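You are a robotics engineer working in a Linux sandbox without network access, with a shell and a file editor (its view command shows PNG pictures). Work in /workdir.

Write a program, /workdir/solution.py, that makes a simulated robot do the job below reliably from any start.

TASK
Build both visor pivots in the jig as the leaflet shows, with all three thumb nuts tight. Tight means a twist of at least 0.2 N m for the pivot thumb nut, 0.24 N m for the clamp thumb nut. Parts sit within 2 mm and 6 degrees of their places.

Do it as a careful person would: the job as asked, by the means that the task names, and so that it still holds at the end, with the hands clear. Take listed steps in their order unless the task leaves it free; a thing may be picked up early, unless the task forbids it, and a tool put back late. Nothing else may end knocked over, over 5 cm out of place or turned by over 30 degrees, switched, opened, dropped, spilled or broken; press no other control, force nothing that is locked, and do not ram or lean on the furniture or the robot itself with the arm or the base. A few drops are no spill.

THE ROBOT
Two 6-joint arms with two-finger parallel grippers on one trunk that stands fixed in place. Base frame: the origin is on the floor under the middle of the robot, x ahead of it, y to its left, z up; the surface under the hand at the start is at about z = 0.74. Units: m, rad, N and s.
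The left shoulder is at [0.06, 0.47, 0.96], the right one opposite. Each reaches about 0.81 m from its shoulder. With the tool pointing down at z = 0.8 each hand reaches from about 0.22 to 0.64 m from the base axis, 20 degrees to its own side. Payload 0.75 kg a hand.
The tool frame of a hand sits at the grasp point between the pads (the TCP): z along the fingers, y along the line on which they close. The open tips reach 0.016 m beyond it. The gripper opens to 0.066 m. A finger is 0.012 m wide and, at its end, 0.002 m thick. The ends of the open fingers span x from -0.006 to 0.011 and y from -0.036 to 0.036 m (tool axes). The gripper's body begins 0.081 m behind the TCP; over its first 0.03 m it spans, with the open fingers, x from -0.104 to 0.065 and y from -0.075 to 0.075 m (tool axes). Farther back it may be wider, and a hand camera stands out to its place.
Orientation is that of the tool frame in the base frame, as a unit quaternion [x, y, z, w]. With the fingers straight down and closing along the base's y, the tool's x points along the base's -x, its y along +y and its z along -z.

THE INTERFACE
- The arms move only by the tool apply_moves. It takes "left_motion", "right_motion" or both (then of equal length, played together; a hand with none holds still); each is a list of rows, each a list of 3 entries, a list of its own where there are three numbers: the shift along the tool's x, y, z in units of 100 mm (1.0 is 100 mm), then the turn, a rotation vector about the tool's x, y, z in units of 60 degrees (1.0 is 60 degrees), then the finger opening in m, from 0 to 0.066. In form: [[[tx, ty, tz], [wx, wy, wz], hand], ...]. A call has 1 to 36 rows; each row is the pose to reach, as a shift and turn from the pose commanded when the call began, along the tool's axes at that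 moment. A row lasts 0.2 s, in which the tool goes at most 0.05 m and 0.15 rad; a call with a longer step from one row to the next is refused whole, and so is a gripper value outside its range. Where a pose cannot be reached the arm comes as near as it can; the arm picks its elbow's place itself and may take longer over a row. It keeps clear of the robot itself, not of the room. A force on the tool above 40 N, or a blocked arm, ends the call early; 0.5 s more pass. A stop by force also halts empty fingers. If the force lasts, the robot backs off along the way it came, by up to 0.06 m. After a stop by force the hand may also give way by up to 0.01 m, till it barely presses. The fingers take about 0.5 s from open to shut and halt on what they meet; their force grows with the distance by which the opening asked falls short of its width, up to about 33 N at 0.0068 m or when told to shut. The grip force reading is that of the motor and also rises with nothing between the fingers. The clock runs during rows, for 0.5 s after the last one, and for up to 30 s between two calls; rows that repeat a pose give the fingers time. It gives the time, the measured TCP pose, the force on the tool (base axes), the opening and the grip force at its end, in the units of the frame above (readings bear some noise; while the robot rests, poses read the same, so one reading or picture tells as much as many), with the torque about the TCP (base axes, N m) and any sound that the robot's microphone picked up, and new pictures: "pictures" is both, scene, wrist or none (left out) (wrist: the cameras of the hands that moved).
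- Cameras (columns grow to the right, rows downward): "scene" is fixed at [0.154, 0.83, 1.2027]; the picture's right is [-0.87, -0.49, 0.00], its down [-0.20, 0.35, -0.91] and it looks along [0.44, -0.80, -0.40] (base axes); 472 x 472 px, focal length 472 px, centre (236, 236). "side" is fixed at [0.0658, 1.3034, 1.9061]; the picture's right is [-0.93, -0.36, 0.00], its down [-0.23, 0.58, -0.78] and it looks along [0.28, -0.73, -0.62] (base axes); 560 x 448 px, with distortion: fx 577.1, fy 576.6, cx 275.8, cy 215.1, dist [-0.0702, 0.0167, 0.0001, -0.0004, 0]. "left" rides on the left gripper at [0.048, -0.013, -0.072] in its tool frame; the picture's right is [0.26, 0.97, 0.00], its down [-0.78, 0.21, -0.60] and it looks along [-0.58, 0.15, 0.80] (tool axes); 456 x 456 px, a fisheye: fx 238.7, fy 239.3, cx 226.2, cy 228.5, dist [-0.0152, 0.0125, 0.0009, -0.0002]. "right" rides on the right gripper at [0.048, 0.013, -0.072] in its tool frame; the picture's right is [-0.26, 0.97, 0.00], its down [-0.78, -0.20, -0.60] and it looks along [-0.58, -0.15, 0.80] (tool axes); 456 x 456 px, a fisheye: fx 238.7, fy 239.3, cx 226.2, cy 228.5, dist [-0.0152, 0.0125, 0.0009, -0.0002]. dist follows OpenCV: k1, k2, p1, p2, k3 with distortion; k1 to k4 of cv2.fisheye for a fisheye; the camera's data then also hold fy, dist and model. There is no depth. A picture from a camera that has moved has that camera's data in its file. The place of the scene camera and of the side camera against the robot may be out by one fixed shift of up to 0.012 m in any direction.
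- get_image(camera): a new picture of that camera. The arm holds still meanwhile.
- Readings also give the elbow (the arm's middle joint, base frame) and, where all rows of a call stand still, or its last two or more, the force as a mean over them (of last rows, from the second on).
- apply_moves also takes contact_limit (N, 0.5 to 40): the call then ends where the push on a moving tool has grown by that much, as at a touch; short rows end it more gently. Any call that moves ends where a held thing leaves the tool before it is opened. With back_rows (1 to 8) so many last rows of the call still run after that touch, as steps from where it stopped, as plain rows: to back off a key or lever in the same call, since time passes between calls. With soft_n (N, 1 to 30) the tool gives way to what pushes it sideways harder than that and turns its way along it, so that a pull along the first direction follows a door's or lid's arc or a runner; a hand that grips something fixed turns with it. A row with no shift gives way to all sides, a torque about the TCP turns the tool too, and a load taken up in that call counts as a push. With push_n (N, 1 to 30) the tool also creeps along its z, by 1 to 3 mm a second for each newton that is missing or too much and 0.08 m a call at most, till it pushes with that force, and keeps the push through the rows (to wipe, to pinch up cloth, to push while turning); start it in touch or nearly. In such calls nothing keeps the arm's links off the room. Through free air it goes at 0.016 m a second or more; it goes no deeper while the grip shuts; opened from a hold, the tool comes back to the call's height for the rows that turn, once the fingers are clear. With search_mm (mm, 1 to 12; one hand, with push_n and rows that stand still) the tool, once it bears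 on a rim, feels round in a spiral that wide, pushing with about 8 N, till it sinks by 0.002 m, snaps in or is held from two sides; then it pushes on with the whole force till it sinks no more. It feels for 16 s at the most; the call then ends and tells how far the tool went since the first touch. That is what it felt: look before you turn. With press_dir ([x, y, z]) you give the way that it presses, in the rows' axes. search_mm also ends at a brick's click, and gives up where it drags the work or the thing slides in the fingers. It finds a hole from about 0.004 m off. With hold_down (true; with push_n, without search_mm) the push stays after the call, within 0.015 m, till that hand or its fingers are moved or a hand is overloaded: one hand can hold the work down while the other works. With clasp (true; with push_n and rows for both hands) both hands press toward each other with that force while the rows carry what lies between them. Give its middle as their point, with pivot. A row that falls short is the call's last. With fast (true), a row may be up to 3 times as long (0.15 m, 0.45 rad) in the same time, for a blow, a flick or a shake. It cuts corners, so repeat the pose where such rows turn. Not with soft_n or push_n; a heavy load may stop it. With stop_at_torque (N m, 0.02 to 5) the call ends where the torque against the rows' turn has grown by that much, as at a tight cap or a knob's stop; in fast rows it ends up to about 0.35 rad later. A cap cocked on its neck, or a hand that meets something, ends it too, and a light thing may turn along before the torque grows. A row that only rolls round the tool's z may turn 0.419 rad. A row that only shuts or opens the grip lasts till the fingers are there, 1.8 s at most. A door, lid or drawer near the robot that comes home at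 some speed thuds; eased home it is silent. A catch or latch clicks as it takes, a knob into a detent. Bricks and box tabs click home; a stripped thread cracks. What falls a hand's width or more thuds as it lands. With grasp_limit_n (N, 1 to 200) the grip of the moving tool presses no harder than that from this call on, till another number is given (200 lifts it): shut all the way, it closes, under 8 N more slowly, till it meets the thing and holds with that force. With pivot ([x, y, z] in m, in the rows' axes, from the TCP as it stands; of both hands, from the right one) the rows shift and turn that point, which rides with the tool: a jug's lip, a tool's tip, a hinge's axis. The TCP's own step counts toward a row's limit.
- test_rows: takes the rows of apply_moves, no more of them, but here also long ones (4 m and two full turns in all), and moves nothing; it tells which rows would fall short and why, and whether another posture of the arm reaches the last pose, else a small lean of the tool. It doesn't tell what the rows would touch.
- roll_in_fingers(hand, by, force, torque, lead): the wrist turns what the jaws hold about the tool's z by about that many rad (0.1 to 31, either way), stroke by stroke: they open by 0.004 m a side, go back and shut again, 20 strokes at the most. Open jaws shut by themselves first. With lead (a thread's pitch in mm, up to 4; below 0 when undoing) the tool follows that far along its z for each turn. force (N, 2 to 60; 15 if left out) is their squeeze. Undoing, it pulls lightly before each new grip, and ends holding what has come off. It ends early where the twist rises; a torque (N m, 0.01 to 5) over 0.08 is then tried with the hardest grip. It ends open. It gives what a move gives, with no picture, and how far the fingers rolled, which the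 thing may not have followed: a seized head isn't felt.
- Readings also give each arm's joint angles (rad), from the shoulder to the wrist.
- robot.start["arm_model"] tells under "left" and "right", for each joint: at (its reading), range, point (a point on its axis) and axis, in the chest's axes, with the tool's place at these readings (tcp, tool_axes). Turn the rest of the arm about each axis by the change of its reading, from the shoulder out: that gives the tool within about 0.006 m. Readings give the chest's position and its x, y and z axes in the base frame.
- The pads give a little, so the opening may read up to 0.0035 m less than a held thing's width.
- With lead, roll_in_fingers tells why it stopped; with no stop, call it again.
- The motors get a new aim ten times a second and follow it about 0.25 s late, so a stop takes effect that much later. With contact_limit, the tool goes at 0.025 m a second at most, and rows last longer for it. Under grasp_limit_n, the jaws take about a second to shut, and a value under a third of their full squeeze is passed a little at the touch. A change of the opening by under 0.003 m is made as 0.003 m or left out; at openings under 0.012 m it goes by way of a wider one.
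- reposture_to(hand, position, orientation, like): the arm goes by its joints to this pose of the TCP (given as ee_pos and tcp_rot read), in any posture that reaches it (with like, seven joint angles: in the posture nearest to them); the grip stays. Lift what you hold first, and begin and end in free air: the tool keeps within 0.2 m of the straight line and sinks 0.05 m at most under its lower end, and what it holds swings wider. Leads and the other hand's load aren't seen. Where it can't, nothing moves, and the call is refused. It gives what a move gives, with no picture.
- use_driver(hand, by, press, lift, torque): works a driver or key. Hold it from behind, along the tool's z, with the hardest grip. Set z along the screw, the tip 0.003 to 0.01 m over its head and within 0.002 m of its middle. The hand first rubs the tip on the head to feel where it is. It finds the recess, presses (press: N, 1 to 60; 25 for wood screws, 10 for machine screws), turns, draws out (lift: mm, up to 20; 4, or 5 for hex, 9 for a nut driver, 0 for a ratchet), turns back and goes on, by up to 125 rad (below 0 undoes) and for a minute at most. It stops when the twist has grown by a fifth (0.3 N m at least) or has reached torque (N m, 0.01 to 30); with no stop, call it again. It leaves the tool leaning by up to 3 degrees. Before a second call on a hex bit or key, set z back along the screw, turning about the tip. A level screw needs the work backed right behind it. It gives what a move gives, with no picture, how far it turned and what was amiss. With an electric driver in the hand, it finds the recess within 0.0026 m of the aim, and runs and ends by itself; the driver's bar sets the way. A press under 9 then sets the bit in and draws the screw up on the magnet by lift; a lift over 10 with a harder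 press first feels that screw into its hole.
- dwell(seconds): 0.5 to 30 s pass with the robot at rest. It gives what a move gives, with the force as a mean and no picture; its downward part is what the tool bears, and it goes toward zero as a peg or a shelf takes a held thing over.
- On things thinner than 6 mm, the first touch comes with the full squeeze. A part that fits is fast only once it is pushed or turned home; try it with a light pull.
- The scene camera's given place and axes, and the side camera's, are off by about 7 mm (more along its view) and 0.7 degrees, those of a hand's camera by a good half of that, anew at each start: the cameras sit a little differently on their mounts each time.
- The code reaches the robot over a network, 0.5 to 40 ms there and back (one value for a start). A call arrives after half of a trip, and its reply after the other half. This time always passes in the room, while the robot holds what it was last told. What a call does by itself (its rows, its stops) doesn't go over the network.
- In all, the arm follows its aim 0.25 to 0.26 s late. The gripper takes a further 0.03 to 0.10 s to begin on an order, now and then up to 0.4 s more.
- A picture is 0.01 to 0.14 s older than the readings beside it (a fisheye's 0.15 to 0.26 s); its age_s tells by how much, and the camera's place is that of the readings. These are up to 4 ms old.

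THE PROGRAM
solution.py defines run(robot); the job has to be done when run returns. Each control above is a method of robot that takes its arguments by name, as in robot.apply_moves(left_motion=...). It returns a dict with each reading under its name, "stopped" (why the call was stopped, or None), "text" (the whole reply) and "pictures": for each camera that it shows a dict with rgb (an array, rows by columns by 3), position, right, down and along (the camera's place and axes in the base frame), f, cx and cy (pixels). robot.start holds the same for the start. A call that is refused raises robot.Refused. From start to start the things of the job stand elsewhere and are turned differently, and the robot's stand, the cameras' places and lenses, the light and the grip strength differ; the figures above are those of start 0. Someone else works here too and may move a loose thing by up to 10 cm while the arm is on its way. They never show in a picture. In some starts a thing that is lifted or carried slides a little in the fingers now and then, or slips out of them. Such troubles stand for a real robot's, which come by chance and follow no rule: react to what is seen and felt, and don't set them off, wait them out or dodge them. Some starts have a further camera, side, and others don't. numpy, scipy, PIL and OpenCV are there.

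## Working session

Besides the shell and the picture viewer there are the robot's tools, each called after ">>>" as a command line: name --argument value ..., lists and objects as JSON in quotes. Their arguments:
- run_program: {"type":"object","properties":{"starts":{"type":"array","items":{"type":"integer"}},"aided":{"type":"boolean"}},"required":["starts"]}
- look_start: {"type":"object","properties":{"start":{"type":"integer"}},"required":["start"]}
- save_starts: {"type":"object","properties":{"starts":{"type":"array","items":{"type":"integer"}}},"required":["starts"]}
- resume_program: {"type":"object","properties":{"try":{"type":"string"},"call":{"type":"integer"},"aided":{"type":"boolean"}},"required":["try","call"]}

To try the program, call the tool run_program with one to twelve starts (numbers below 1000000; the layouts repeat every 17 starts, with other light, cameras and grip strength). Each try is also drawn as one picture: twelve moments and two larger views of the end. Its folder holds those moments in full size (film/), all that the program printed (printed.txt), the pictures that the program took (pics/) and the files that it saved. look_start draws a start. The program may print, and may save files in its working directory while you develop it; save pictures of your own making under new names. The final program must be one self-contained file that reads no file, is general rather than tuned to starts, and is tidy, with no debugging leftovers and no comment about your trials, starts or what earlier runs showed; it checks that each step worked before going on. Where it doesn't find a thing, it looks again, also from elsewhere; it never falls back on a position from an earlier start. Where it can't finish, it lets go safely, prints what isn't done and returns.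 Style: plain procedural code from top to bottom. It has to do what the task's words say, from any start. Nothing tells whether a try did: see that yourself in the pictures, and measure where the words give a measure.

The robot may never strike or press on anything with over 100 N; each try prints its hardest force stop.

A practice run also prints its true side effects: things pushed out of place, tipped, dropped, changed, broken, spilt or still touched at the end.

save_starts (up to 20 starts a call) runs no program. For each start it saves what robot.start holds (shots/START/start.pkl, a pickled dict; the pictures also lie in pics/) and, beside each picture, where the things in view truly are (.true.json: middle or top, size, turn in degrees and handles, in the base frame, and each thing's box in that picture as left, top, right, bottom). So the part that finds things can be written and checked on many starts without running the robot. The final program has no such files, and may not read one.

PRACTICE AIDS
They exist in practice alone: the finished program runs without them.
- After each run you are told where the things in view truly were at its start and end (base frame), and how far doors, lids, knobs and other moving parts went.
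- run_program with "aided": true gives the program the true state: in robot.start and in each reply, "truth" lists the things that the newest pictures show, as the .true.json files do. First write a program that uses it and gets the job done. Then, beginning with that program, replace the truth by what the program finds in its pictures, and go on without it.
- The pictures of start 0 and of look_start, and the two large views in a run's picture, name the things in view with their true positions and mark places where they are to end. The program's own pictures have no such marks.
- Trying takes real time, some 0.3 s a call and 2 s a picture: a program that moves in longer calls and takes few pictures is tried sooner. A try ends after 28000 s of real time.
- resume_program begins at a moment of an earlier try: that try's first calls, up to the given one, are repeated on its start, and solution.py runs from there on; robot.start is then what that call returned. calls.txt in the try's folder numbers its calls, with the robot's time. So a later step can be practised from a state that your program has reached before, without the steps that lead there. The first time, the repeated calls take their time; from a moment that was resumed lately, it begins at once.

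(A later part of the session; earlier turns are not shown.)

```bash
cd /workdir && cat w/t_refind.py; echo ------; cat w/t_weights.py; echo ------; cat w/ed.py; echo -----; cat w/t_plan.py; echo ----; cat w/resume.py; echo ----; cat w/dbg.py; ls runs 2>/dev/null | tail -5; ls
```

```text
import sys,time;sys.path.insert(0,'w')
from data import *
g=lib();G=type('G',(),g);g['note']=lambda *a:None
f=lambda T:np.r_[T[:2,3],np.degrees(G.yaw_of(T))]
for r in sys.argv[1:]:
    r=r.split('/')[-1]
    D=load(r);G.arms.update(D['arms']);G.state.update(D['state']);old=dict(D['state']['things']);fr=G.state['front']
    V=[e['view'] for e in D['log'] if e['tag']=='survey'][:18]
    th=G.find_fixtures(V)
    sc={}
    for h in G.HANDS:
        for n,T in (('old',old[h]),('new',th[h])):
            S=[s for v in V for s in G.sight(h,'board',T,v,10)]
            sc[h,n]=(len(S),round(np.mean([s['score'] for s in S]),2) if S else 0)
    print(r,*[(h,f(th[h])-f(old[h]),sc[h,'old'],sc[h,'new']) for h in G.HANDS],fr,G.state['front'],flush=True)
------
import sys,time;sys.path.insert(0,'w')
from data import *
np.set_printoptions(precision=2)
g=lib();G=type('G',(),g);g['note']=lambda *a:None
kinds=sys.argv[1].split(',');variants=[eval(v) for v in sys.argv[2:]]
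def work(view,jig,built,hold,side,wj,wn,wc,wf,sz=1,st=.005,radius=14):
    others=[(hold[0],G.view_tool(view)@hold[1])]
    sg=1 if side==0 else -1
    def w(kind,T):
        if kind=='clamp': return wc
        if T[0,3]*sg<0: return wf
        return 1 if kind=='plate' else wn
    G.SHAPES['work']=G.joined([('jig',np.eye(4),wj if len(built)>1 else 1)]+[(k,T,w(k,T)) for k,T in built])
    jig,spread=G.flat(*jig[:2,3],G.TABLE,G.yaw_of(jig)),[5,5,sz,st,st,.05]
    starts=[jig@G.turn(z=a) for a in np.arange(-(radius//10),radius//10+1)*.02]
    start=G.slide('work',starts,view,radius,others,blur=1+radius/20)[0][1]
    r=max((G.fit('work',start@G.shift(*d),[view],spread,others,start,reaches=(3,2)) for d in ((0,0),(2.5,0),(-2.5,0),(0,2),(0,-2))),key=lambda r:r['score'])
    return G.fit('work',r['pose'],[view],spread,others,start,reaches=(2,1.5,1.5))
R={i:[] for i in range(len(variants))}
for f in sorted(glob.glob('w/pecks/*.pkl')):
    D=pickle.load(open(f,'rb'));G.arms.update(D['arms']);n={}
    for p in D['pecks']:
        if p['kind'] not in kinds: continue
        ok=p['next'] in('home','lower');rest=p['next']=='same' and p['Fz']>6 and p['level']>(18 if p['kind']=='cover' else 0) and p['level']<25
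        if not(ok or rest) or p['level']>25: continue
        n[ok,p['side']]=n.get((ok,p['side']),0)+1
        if n[ok,p['side']]>(3 if ok else 2): continue
        v=p['view'];v['rgb']=cv2.imdecode(v.pop('png'),1);hole=56 if (p['kind'],p['level'])==('cover',6) else 10*(p['kind']=='catch')
        for i,var in enumerate(variants):
            r=work(v,p['before'],p['built'],(p['kind'],p['held']),p['side'],*var)
            E=G.inv(r['pose']@G.place_of(p['kind'],p['side']))@G.view_tool(v)@p['held']
            R[i].append((ok,*(G.apply(E,[hole,0,0])-[hole,0,p['level']]),r['score'],f[8:-4],p['call']))
for i,var in enumerate(variants):
    A=np.array([r[:5] for r in R[i]],float);ok=A[A[:,0]==1];re=A[A[:,0]==0]
    print(var,'ok',len(ok),'mean',ok[:,1:3].mean(0),'sd',ok[:,1:3].std(0),'max',abs(ok[:,1:3]).max(0),'n>1.5',(abs(ok[:,1:3]).max(1)>1.5).sum(),'| rest z',len(re),re[:,3].mean().round(2),re[:,3].std().round(2),re[:,3].max().round(1),'score',A[:,4].min().round(2),np.median(A[:,4]).round(2))
    print('     ',[(r[5][4:],r[6],round(float(r[1]),1),round(float(r[2]),1)) for r in R[i] if r[0] and max(abs(r[1]),abs(r[2]))>1.7][:10])
------
def edit(p,*pairs):
    s=open('/workdir/src/'+p).read()
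    for a,b in zip(pairs[::2],pairs[1::2]):
        assert s.count(a)==1,(p,s.count(a),a)
        s=s.replace(a,b)
    open('/workdir/src/'+p,'w').write(s)
-----
import sys,time;sys.path.insert(0,'w')
from data import *
import os;os.chdir('/tmp')
g=lib(*sorted(glob.glob('/workdir/src/[a-z]_*.py')),'/workdir/src/dev.py');G=type('G',(),g);g['note']=lambda *a:None
for r in sys.argv[1:] or RUNS:
    D,th=calibrated(g,r);G.state.update(things=th,built=[]);G.TRUTH.clear()
    for t in truths(D):G.TRUTH[t['name'],round(t['centre'][1],2)]=t
    G.state['loose']=G.true_parts();t0=time.time()
    P=[];j0=G.show(th['jig'])
    try:
        for k in range(8):
            p=G.next_move()
            if not p: break
            if p[0] is G.pull_jig:
                P.append(p[1][0]+'%d,%d'%tuple(p[2][:2]));th['jig']=G.shift(*p[2])@th['jig']
            else:
                P.append(p[1][0]+' PUSH end%d %.2f lean%.2f'%(p[2],p[3],max(G.tilt_of(T@G.DOWN) for T in G.push_path(*p[1:]))));th['jig']=G.swung(p[2],p[3])
    except Exception as e: print(r,e,P);continue
    print('%2d'%(int(r.split('start')[1])%17),'front',G.state['front'],j0[[0,1,3]].round(),P,G.show(th['jig'])[[0,1,3]].round(),'in',round(G.apply(th['jig'],G.SHAPES['jig']['corners'])[:,0].min()-G.state['front']),'%.1fs'%(time.time()-t0))
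    if os.environ.get('Q'): continue
    lev=lambda x:740+8*any(G.is_over(h,x) for h in G.HANDS)
    for p in G.state['loose']:
        c=G.apply(p['pose'],G.SHAPES[p['kind']]['corners'])
        if max(lev(x) for x in c)>741: p['pose'][2,3]=748
    o=[]
    for kind,side in G.STEPS:
        place=G.apply(th['jig'],G.fitting_point(kind,side));other=G.apply(th['jig'],G.fitting_point(kind,1-side))
        part=min((p for p in G.state['loose'] if p['kind']==kind),key=lambda p:(other-place)[1]*G.middle_of(p)[1]);s=kind[:3]+':'
        for k in range(3):
            pl=G.plan_fitting(part,side)
            if pl: s+=pl[0][0].upper();break
            t0=time.time();pl=G.plan_move(part,G.fitters(kind,side))
            if not pl: s+='NONE';break
            s+=pl[0][0]+'%d'%np.degrees(G.tilt_of(pl[1]@G.DOWN))+('(%ds)'%(time.time()-t0) if time.time()-t0>3 else '');T=pl[3]@G.inv(pl[1]);part['pose']=G.flat(*T[:2,3],lev(T[:3,3]),G.yaw_of(T))
        o.append(s);G.state['loose']=[p for p in G.state['loose'] if p is not part]
    print('    ',*o,flush=True)
----
"""python w/resume.py RUN extra.py : builds a solution.py that restores arms/state from a run and then runs extra's run()"""
import sys,pickle,base64,glob,subprocess
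D=pickle.load(open(f'runs/{sys.argv[1]}/log.pkl','rb'))
snap=D['snaps'][int(sys.argv[3])] if len(sys.argv)>3 else pickle.dumps((D['arms'],D['state']))
import os
if os.environ.get('CAL'):
    a,s=pickle.loads(snap);er,th,fr=pickle.load(open(f'runs/{sys.argv[1]}/cal.pkl','rb'))
    for h in er:a[h].update(er[h])
    s['things'].update(left=th['left'],right=th['right']);snap=pickle.dumps((a,s))
open('w/_snap.py','w').write('''
import pickle, base64
def restore(robot):
    a, s = pickle.loads(base64.b64decode(%r))
    arms.update(a); state.update(s); state.update(robot=robot, reply=robot.start)
    for h in HANDS: arms[h]['command'] = None
''' % base64.b64encode(snap)+open(sys.argv[2]).read())
subprocess.run(['python','build.py','dev']+sorted(glob.glob('src/[a-z]_*.py'))+['w/_snap.py'])
----
import sys,re
r=sys.argv[1];a=int(sys.argv[2]) if len(sys.argv)>2 else 0;b=int(sys.argv[3]) if len(sys.argv)>3 else 99999
skip=sys.argv[4] if len(sys.argv)>4 else 'found|next|again|arrive|risen'
pend='';last=0
for l in open('/workdir/runs/%s/dbg.txt'%r):
    m=re.match(r'\[(\d+) (\d+)s\] *(.*)',l)
    if not m: 
        if a<=last<=b: print(l.rstrip()[:150])
        continue
    c=last=int(m[1]);t=re.sub(r'\s+',' ',m[3]).replace('[ ','[').replace(' ]',']').replace('-0. ','0 ').replace('. ',' ').replace('.]',']')
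    if not a<=c<=b or re.match(skip,t): continue
    if t.startswith(('in hand','work')) and 'full' not in skip:
        v=[float(x) for x in re.search(r'\[(.*?)\]',t)[1].split()];rest=t.split(']')[1].split()
        big=max(map(abs,v[:3]))>1.0 or max(map(abs,v[3:]))>25 or float(rest[0])<0.55
        pend+=' {%s%s %s}'%(t[0],'['+' '.join('%g'%x for x in v[:3])+' | '+' '.join('%.0f'%x for x in v[3:])+']' if big else '',rest[0][1:]);continue
    if t.startswith('peck'):
        p=re.findall(r'\[(.*?)\]',t);t='p%s aim[%s] miss[%s] tilt[%s] Fz%s'%(t.split()[1],p[0],p[1],' '.join('%.0f'%float(x) for x in p[2].split()[:2]),p[3].split()[2])
    if t.startswith('> '): t=t[:110]
    print(('%d %ss '%(c,m[2]) if t.startswith(('=','MIS','exam','lay','pull')) else '%d '%c)+t+pend);pend=''
028_start68
028_start70
028_start72
028_start73
028_start75
build.py
pics
runs
shots
solution.py
src
start0
w
```

```bash
cd /workdir; cat build.py; cat w/lint.py
```

```text
"""python build.py final|dev [files...]"""
import sys,re,glob
mode=sys.argv[1]
files=sys.argv[2:] or sorted(glob.glob('src/[a-z]_*.py'))
text=''.join(open(f).read() for f in files)
if mode=='final': text=''.join(l for l in text.splitlines(True) if not l.rstrip().endswith('#D'))
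else: text+=open('src/dev.py').read()
open('solution.py','w').write(text);compile(text,'solution.py','exec');print(len(text.splitlines()),'lines')
import ast, sys, builtins, symtable, inspect, importlib.util, os
src=open('/workdir/solution.py').read()
top=symtable.symtable(src,'s','exec')
glob={s.get_name() for s in top.get_symbols() if s.is_assigned() or s.is_imported() or s.is_namespace()}
used=set()
def walk(t):
    for s in t.get_symbols():
        if s.is_referenced() and (s.is_global() or t is top):
            used.add(s.get_name())
            if s.get_name() not in glob and not hasattr(builtins,s.get_name()): print('UNDEFINED',s.get_name(),'in',t.get_name())
    for c in t.get_children(): walk(c)
walk(top)
print('unused:',sorted(glob-used))
tree=ast.parse(src)
defs={n.name:n for n in tree.body if isinstance(n,ast.FunctionDef)}
for n in ast.walk(tree):
    if isinstance(n,ast.Call) and isinstance(n.func,ast.Name) and n.func.id in defs:
        a=defs[n.func.id].args
        if any(isinstance(x,ast.Starred) for x in n.args) or any(k.arg is None for k in n.keywords): continue
        names=[x.arg for x in a.args]; need=len(names)-len(a.defaults)
        given=set(names[:len(n.args)])|{k.arg for k in n.keywords}
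        if (len(n.args)>len(names) and not a.vararg) or not set(names[:need])<=given or (not a.kwarg and not given<=set(names)|{x.arg for x in a.kwonlyargs}): print('BAD CALL',n.func.id,n.lineno)
print('long lines',[i+1 for i,l in enumerate(src.split('\n')) if len(l)>124 and not l.endswith('#D')][:20])
```

```bash
cd /workdir && export OMP_NUM_THREADS=1 OPENBLAS_NUM_THREADS=1; cat w/t_clamp.py | head -40; python w/t_clamp.py 028 2>&1 | cut -c1-260 | head -90
```

```text
import sys,re,glob
for r in sorted(glob.glob('/workdir/runs/%s*'%sys.argv[1])):
    o=[];on=False;tw=[];y=None
    for l in open(r+'/dbg.txt'):
        if '=====' in l: on="'clamp'" in l
        if not on: continue
        if 'twist' in l and '>' not in l: tw.append(float(l.split()[4]));continue
        m=re.search(r'TRUE clamp 0 \[(.*)\]',l)
        if m:
            if tw: o.append('(%d:%.2f)'%(len(tw),max(tw)));tw=[]
            v=m[1].split();y=float(v[5])
            if float(v[2])<1: o.append('%d'%y)
        if 'WATCH' in l:
            if tw: o.append('(%d:%.2f)'%(len(tw),max(tw)));tw=[]
            o.append('W%s\n    '%l.split()[3])
        if 'BRISK' in l: p=l.split();o.append(('U' if p[3][0]=='-' else 'B')+'[%.1f,%s,%s]'%(float(p[4]),p[5],p[6]))
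        if 'MISHAP' in l: o.append('MISHAP\n')
    print(r[-7:],' '.join(o)[:1100])
start60 122 67 (9:0.47) W1.66
     52 53 U[2.4,-0.1,30.3] 145 B[-1.7,-0.1,30.6] 33 (4:0.43) W0.67
     36 36 U[2.4,-0.1,30.3] 142 B[-1.6,-0.32,30.3] 34 (4:0.45) W0.65
     35 35 U[2.4,-0.07,30.3] 142 B[-1.7,-0.13,30.6] 34 (5:0.46) W5.42
     39 40 U[2.4,-0.12,30.3] 144 B[-1.7,-0.45,30.3] 33 (4:0.45) W5.94
     40 40 U[2.4,-0.11,30.3] 144 B[-1.8,-0.2,30.9] 34 (4:0.47) W6.52
     42 43 U[2.4,-0.13,30.3] 145 B[-1.7,-0.29,30.3] 33 (6:0.44) 32
start61 91 30 (5:0.47) W-1.11
     29 29
start62 -67 -107 (16:0.39) -138 (2:0.42) W6.63
     -133 -132 U[2.4,-0.06,30.7] -25 B[-1.7,-0.22,30.4] -134 (10:0.48) W7.26
     -133 -132 U[2.4,-0.11,30.7] -25 B[-1.7,-0.29,30.7] -139 (3:0.43) W-6.95
     -131 -131
start63 -35 -111 (16:0.35) -128 (11:0.43) W-6.08
     -122 -122
start64 139 MISHAP
 101 165 (16:0.18) 118 (16:0.16) 73 (16:0.17) 27 (16:0.15) -18 (5:0.14) -28 23 (16:0.17) -22 (16:0.20) -68 (16:0.16) -108 (16:0.18) -152 (16:0.17) 163 (5:0.14) 149 -163 (16:0.17) 152 (5:0.12) 140 -166 -114 (16:0.19) -160 (16:0.18) 155 (16:0.20) 110 (5:0.13) 99
 (5:0.11) 132 -177 (16:0.19) 138 (5:0.14) 129 180 (16:0.19) 134 (5:0.14) 121 167 (5:0.15) 152 -163 (16:0.18) 152 (5:0.13) 138 -165 (16:0.18) 150 (16:0.18) 105 (16:0.16) 60 (5:0.15) 46 104 (16:0.17) 59 (16:0.17) 14 (16:0.21) -31 (5:0.12) -41 14 (16:0.19) -31 MI
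 (16:0.16) -76 -26 (5:0.11) -39 14 (16:0.15) -32 (16:0.16) -78 (5:0.13) -92 -43 (16:0.20) -89 (5:0.15) -103 -47 (16:0.16) -92 (16:0.18) -134 (16:0.17) -177 (16:0.20) 137 (16:0.18) 95 (16:0.19) 49 (16:0.19) 5 (5:0.13) -9 43 (16:0.20) -2 (5:0.10) -16 34 (16:0.17

start65 10 -32 (5:0.52) W0.02
     -33 -33
start66 46 -13 (16:0.41) -31 (5:0.43) W4.16
     -27 -27 U[2.4,-0.06,30.2] 80 B[-1.8,-0.07,30.4] -38 (8:0.47) W-6.55
     -29 -29
start68 -164 156 (7:0.48) W0.25
     139 139
start70 -47 -105 (12:0.44) W2.79
     -123 -123 U[2.4,-0.09,30.2] -22 B[-1.8,-0.18,30.4] -141 (7:0.55) W0.20
     -141 -141
start72 -97 -149 (16:0.37) -180 (16:0.41) W5.31
     -180 -179 U[-2.4,-0.13,30.4] -76 B[2.7,-0.19,29.0] 176 (5:0.42) W5.91
     -180 -179 U[-2.4,-0.08,30.4] -77 B[1.8,-0.27,30.4] -170 (16:0.41) -180 (2:0.45) W2.97
     -176 -176 U[-2.4,-0.08,30.4] -76 B[1.7,-0.2,28.7] 174 (5:0.45) W7.14
     -180 -179 U[-2.4,-0.13,30.4] -77 B[1.8,-0.28,30.7] -169 (12:0.43) W4.29
     -172 -172 U[-2.4,-0.14,30.4] -76 B[1.7,-0.28,28.7] 178 (3:0.47) W5.64
     -177 -177 U[-2.4,-0.1,30.4] -77 B[1.7,-0.31,29.0] 177 (3:0.43) 176
start73 91 38 (16:0.42) 21 (8:0.42) W3.88
     24 24 U[-2.4,-0.11,30.4] 112 B[1.9,-0.05,30.4] 21 (16:0.40) 18 (9:0.44) W4.31
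     22 22 U[-2.4,-0.1,30.4] 110 B[1.9,0.02,0.0] 29 (16:0.40) 21 (9:0.50) W3.84
     24 24 U[-2.4,-0.14,30.4] 113 B[2.5,-0.18,30.4] 19 (11:0.43) W3.95
     23 23 U[-2.4,-0.12,30.2] 112 B[1.9,0.09,20.3] 24 (7:0.44) W3.23
     26 26 U[-2.4,-0.15,30.4] 112 B[1.9,0.06,21.4] 24 (10:0.41) 22 (8:0.48) W3.88
     27 27 U[-2.4,-0.13,30.4] 112 B[1.9,-0.15,31.0] 20 (9:0.47) 18
start75 -88 -145 (6:0.47) W0.03
     -151 -151
```

```bash
cd /workdir && python - <<'E'
import re,glob
# how well did settle_at arrive before pulls, pushes, drags, pawl squaring and takes?
import collections
R=collections.defaultdict(list)
for r in sorted(glob.glob('runs/028*')+glob.glob('runs/018*')):
    tag=None;last=None;n=0
    for l in open(r+'/dbg.txt'):
        m=re.match(r'\[(\d+) \d+s\] *(\w+)',l)
        if not m: continue
        w=m[2]
        if w in('arrive','again'):
            v=[float(x) for x in re.search(r'(?:arrive|again) *\[(.*?)\]',l)[1].split()]
            if w=='arrive': first=v;n=0
            last=v;n+=1;continue
        if last is not None:
            R[tag].append((round(sum(x*x for x in last[:3])**.5,1),first[2],n,r[5:],m[1]));last=None
        if w in('pull','push','drag','take','placed','work'): 
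            tag=w if not (w=='work' and tag in()) else tag
for t,v in R.items():
    print(t,len(v),sorted(v)[::-1][:8]);print('   first z',sorted(x[1] for x in v)[:12])
E
```

```text
pull 68 [(10.3, 1.2, 4, '028_start73', '77'), (4.4, 4.0, 4, '018_start41', '137'), (3.9, -1.6, 4, '028_start73', '48'), (3.1, 1.8, 1, '018_start41', '59'), (2.8, 2.0, 1, '018_start55', '100'), (2.8, 1.5, 1, '018_start52', '48'), (2.8, -0.8, 1, '028_start73', '101'), (2.6, 2.0, 1, '028_start72', '59')]
   first z [-3.5, -2.8, -2.7, -2.1, -1.9, -1.7, -1.6, -1.5, -1.4, -1.3, -1.3, -1.2]
push 41 [(5.4, 1.3, 4, '028_start75', '123'), (3.2, 1.9, 1, '018_start55', '348'), (2.5, 1.8, 1, '018_start51', '81'), (2.5, 1.7, 1, '018_start55', '141'), (2.5, 0.9, 1, '018_start41', '235'), (2.4, 3.0, 2, '018_start41', '267'), (2.4, 2.0, 1, '028_start72', '105'), (2.2, 1.2, 1, '018_start41', '297')]
   first z [-6.3, -2.5, -1.7, -1.3, -0.9, -0.9, -0.8, -0.6, -0.5, -0.4, -0.3, -0.2]
take 525 [(29.4, -26.8, 4, '018_start44', '927'), (28.0, -25.4, 4, '018_start44', '909'), (27.7, -25.3, 4, '018_start44', '819'), (12.8, -12.1, 4, '018_start54', '750'), (9.6, -8.2, 4, '018_start45', '389'), (9.5, -8.3, 4, '028_start62', '468'), (8.6, 1.6, 4, '018_start54', '494'), (8.4, -8.1, 4, '028_start62', '516')]
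   first z [-26.8, -25.4, -25.3, -14.4, -12.1, -10.1, -9.4, -8.3, -8.2, -8.1, -7.7, -7.3]
placed 59 [(7.5, -6.8, 4, '028_start63', '456'), (3.5, -3.9, 4, '028_start62', '654'), (3.0, -4.7, 4, '028_start70', '552'), (2.7, -2.5, 1, '028_start73', '548'), (2.4, -3.5, 4, '028_start63', '657'), (2.3, 2.0, 1, '028_start73', '614'), (2.1, 2.1, 1, '028_start60', '430'), (2.1, -2.5, 4, '028_start72', '692')]
   first z [-6.8, -4.7, -3.9, -3.5, -2.5, -2.5, -2.3, -2.0, -2.0, -1.8, -1.7, -1.6]
drag 6 [(1.8, 1.2, 1, '018_start55', '836'), (1.3, 1.6, 2, '018_start55', '439'), (1.3, 0.4, 1, '028_start72', '157'), (0.9, 0.4, 1, '018_start55', '430'), (0.8, 2.7, 3, '028_start72', '905'), (0.5, 1.1, 2, '028_start72', '166')]
   first z [0.4, 0.4, 1.1, 1.2, 1.6, 2.7]
```

```bash
cd /workdir && python w/dbg.py 028_start73 60 105 'found|next' | cut -c1-200; echo; python w/dbg.py 028_start75 112 130 'found|next' | cut -c1-200; echo; python w/dbg.py 028_start63 445 470 'found|next' | cut -c1-200; echo; python w/dbg.py 018_start54 484 500 'found|next' | cut -c1-200
```

```text
65 jig at [472.5 -87.5 740 91.5 0]
65 plan 165.2 inf [472.7 -85.8 740.8 90.9 0] front 235.0 {w[1.7 -0.2 0.8 | -0 -1 -10] .68}
67 176s pull left [471.6 -87.8 773.6] [-73.9 61.3 0] 0.6 {w[-2.1 1.1 -0.2 | 0 2 3] .82}
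68 > apply_moves ['stopped in row 4 (left hand): the force on the tool passed its limit at 40 N (the readings are
68 arrive [13.9 -7.7 1.2 -24.4 -37.7 -10.1]
70 > apply_moves ['stopped in row 2 (left hand): the force on the tool passed its limit at 43 N (the readings are
70 again [11.8 -5.3 1.3 -24.5 -39.7 -11.8]
72 > apply_moves ['stopped in row 2 (left hand): the force on the tool passed its limit at 40 N (the readings are
72 again [10.9 -4.5 1.4 -25.7 -33.7 -10.9]
74 > apply_moves ['stopped in row 2 (left hand): the force on the tool passed its limit at 40 N (the readings are
74 again [9.8 -3 1.1 -19.8 -30.1 -10.5]
77 185s pulled [0.3 -0.1 0.6] 0.0
82 jig at [482.5 -100 740 91.1 0]
82 plan 266.3 inf [477.1 -93.4 740.3 91.1 0.1] front 235.0 {w[6.7 5.3 0.3 | -1 -2 1] .83}
84 205s pull right [478.3 -91.4 770.3] [-15.8 -8.5 0] 0.0 {w[2 -1.3 0 | 2 1 7] .64}
85 arrive [2.4 1.4 5.5 6.7 -8.7 -3.9]
86 again [0.2 -1.9 -0.4 1.3 -1.3 2.6]
89 211s pulled [-11.1 -5.5 0.5] 7.4
94 jig at [470 -100 740 91.5 0]
94 plan 165.2 inf [467.8 -96.4 740.8 90.7 0.1] front 235.0 {w[3.6 2.1 0.8 | -0 -2 -15] .71}
96 235s pull left [466.8 -98.8 773.6] [-73 62.4 0] 0.64 {w[-2.4 1.1 -0.4 | 1 4 5] .83}
97 arrive [-1.1 -2.4 -0.8 0.3 0.8 1.9]
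99 > apply_moves ['stopped in row 10 (left hand): the held thing left the tool; the commanded pose is now the mea
101 242s pulled [-33.4 18.5 8.4] 0.0

113 jig at [375 60 740 173.7 0]
113 plan 300.2253 inf [372.3 60.7 740.1 172.5 0.2] front 237.5 {w[2.7 -0.4 0.1 | -1 -4 -21] .8}
117 push left 1 0.8999999999999999 [276.2 141.6 762.9 -97.5 0.4] [280.8 -37.2 763.7 -43.4 0.4] {w .76}
118 arrive [1 5.3 1.3 4.1 -13.1 0.5]
119 again [1.5 -1.2 4.4 0.4 -6.9 -3.1]
120 again [-3.4 6.4 -1.8 3.5 8 5]
121 again [0.3 5.2 -1.6 11.8 -6.1 -3.3]
123 > apply_moves ['stopped in row 7 (left hand): the force on the tool passed its limit at 40 N (the readings are
123 pushed [8.8 -143.6 -7.6] [0.3 -0.3 1.9]
129 jig at [370 52.5 740 179 0]
129 plan 307.87347 inf [367.3 48.8 739.5 178.7 0.2] front 237.5 {w[2.6 3.7 -0.5 | -0 -4 -7] .74}

445 placed pawl [0.3 -0.1 1.2 8 8.4 59.3] 0.82 {w .69}
445 TRUE pawl 0 [0.3 0 0 0 0 2.7] 0
447 arrive [-1.5 -0.8 -6.8 -2.5 3.6 4.1]
448 again [-1.5 -1.3 -6.5 -8.6 9.4 2.4]
449 again [-1.6 -1.3 -6.3 -12.9 5.6 1.8]
450 > apply_moves ['stopped in row 2 (right hand): the force on the tool passed its limit at 40 N (the readings ar
450 again [-1.9 -1.1 -7.2 -7.8 3.6 -2]
456 placed pawl [0.4 -0.3 0.7 11.6 10.1 117.1] 0.78 {w .64}
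456 TRUE pawl 0 [0.4 -1.3 0 0 0 5.7] 0
458 arrive [-0.1 0 -1.2 -0.5 -0.7 -1.9]
459 again [-0.1 0 -1.1 -0.4 -0.7 -1.9]
464 placed pawl [0.3 -0.4 -0.5 1.1 11.6 -32.1] 0.75 {w .65}
464 TRUE pawl 0 [1.3 -1.1 0 0 0 -2.3] 0
467 883s examine wheel [293.9 202.7 740 0 0] [740 0.7] True 0.76
467 883s lay aside left wheel grip [4 0 19.1 0 0] to [292.5 50.9 760.1 0 0]
470 take left wheel [0.4 -0.2 0 0 0 0] 0.66

486 986s examine wheel [382.4 3.8 740 90.3 0] [738 3] True 0.67
489 take left wheel [0.5 -1.4 0 0 0 -0] 0.57
490 arrive [2.3 -2.3 1.6 -12.1 -9.2 -0.5]
491 again [-4.4 3.4 -4 13.1 12.2 4.5]
492 again [-0.8 -1.5 0.2 -3.2 -1 -3.1]
493 again [-2.6 5 -6.5 15.4 6.7 -3.8]
498 hover [-1 0.1 37 2.7 -12.2 -0.8] {i[2.3 0.9 0.2 | -0 3 0] .47} {i .58} {w[0.9 -0.1 2 | 1 -2 3] .76}
499 poise [1 -0.9] 2.9 [1.7 7.8 1.6 -0.7 -0.2 3] Fz 1.6
500 sunk [0.8 -0.5 -2] Fz 3.2
```

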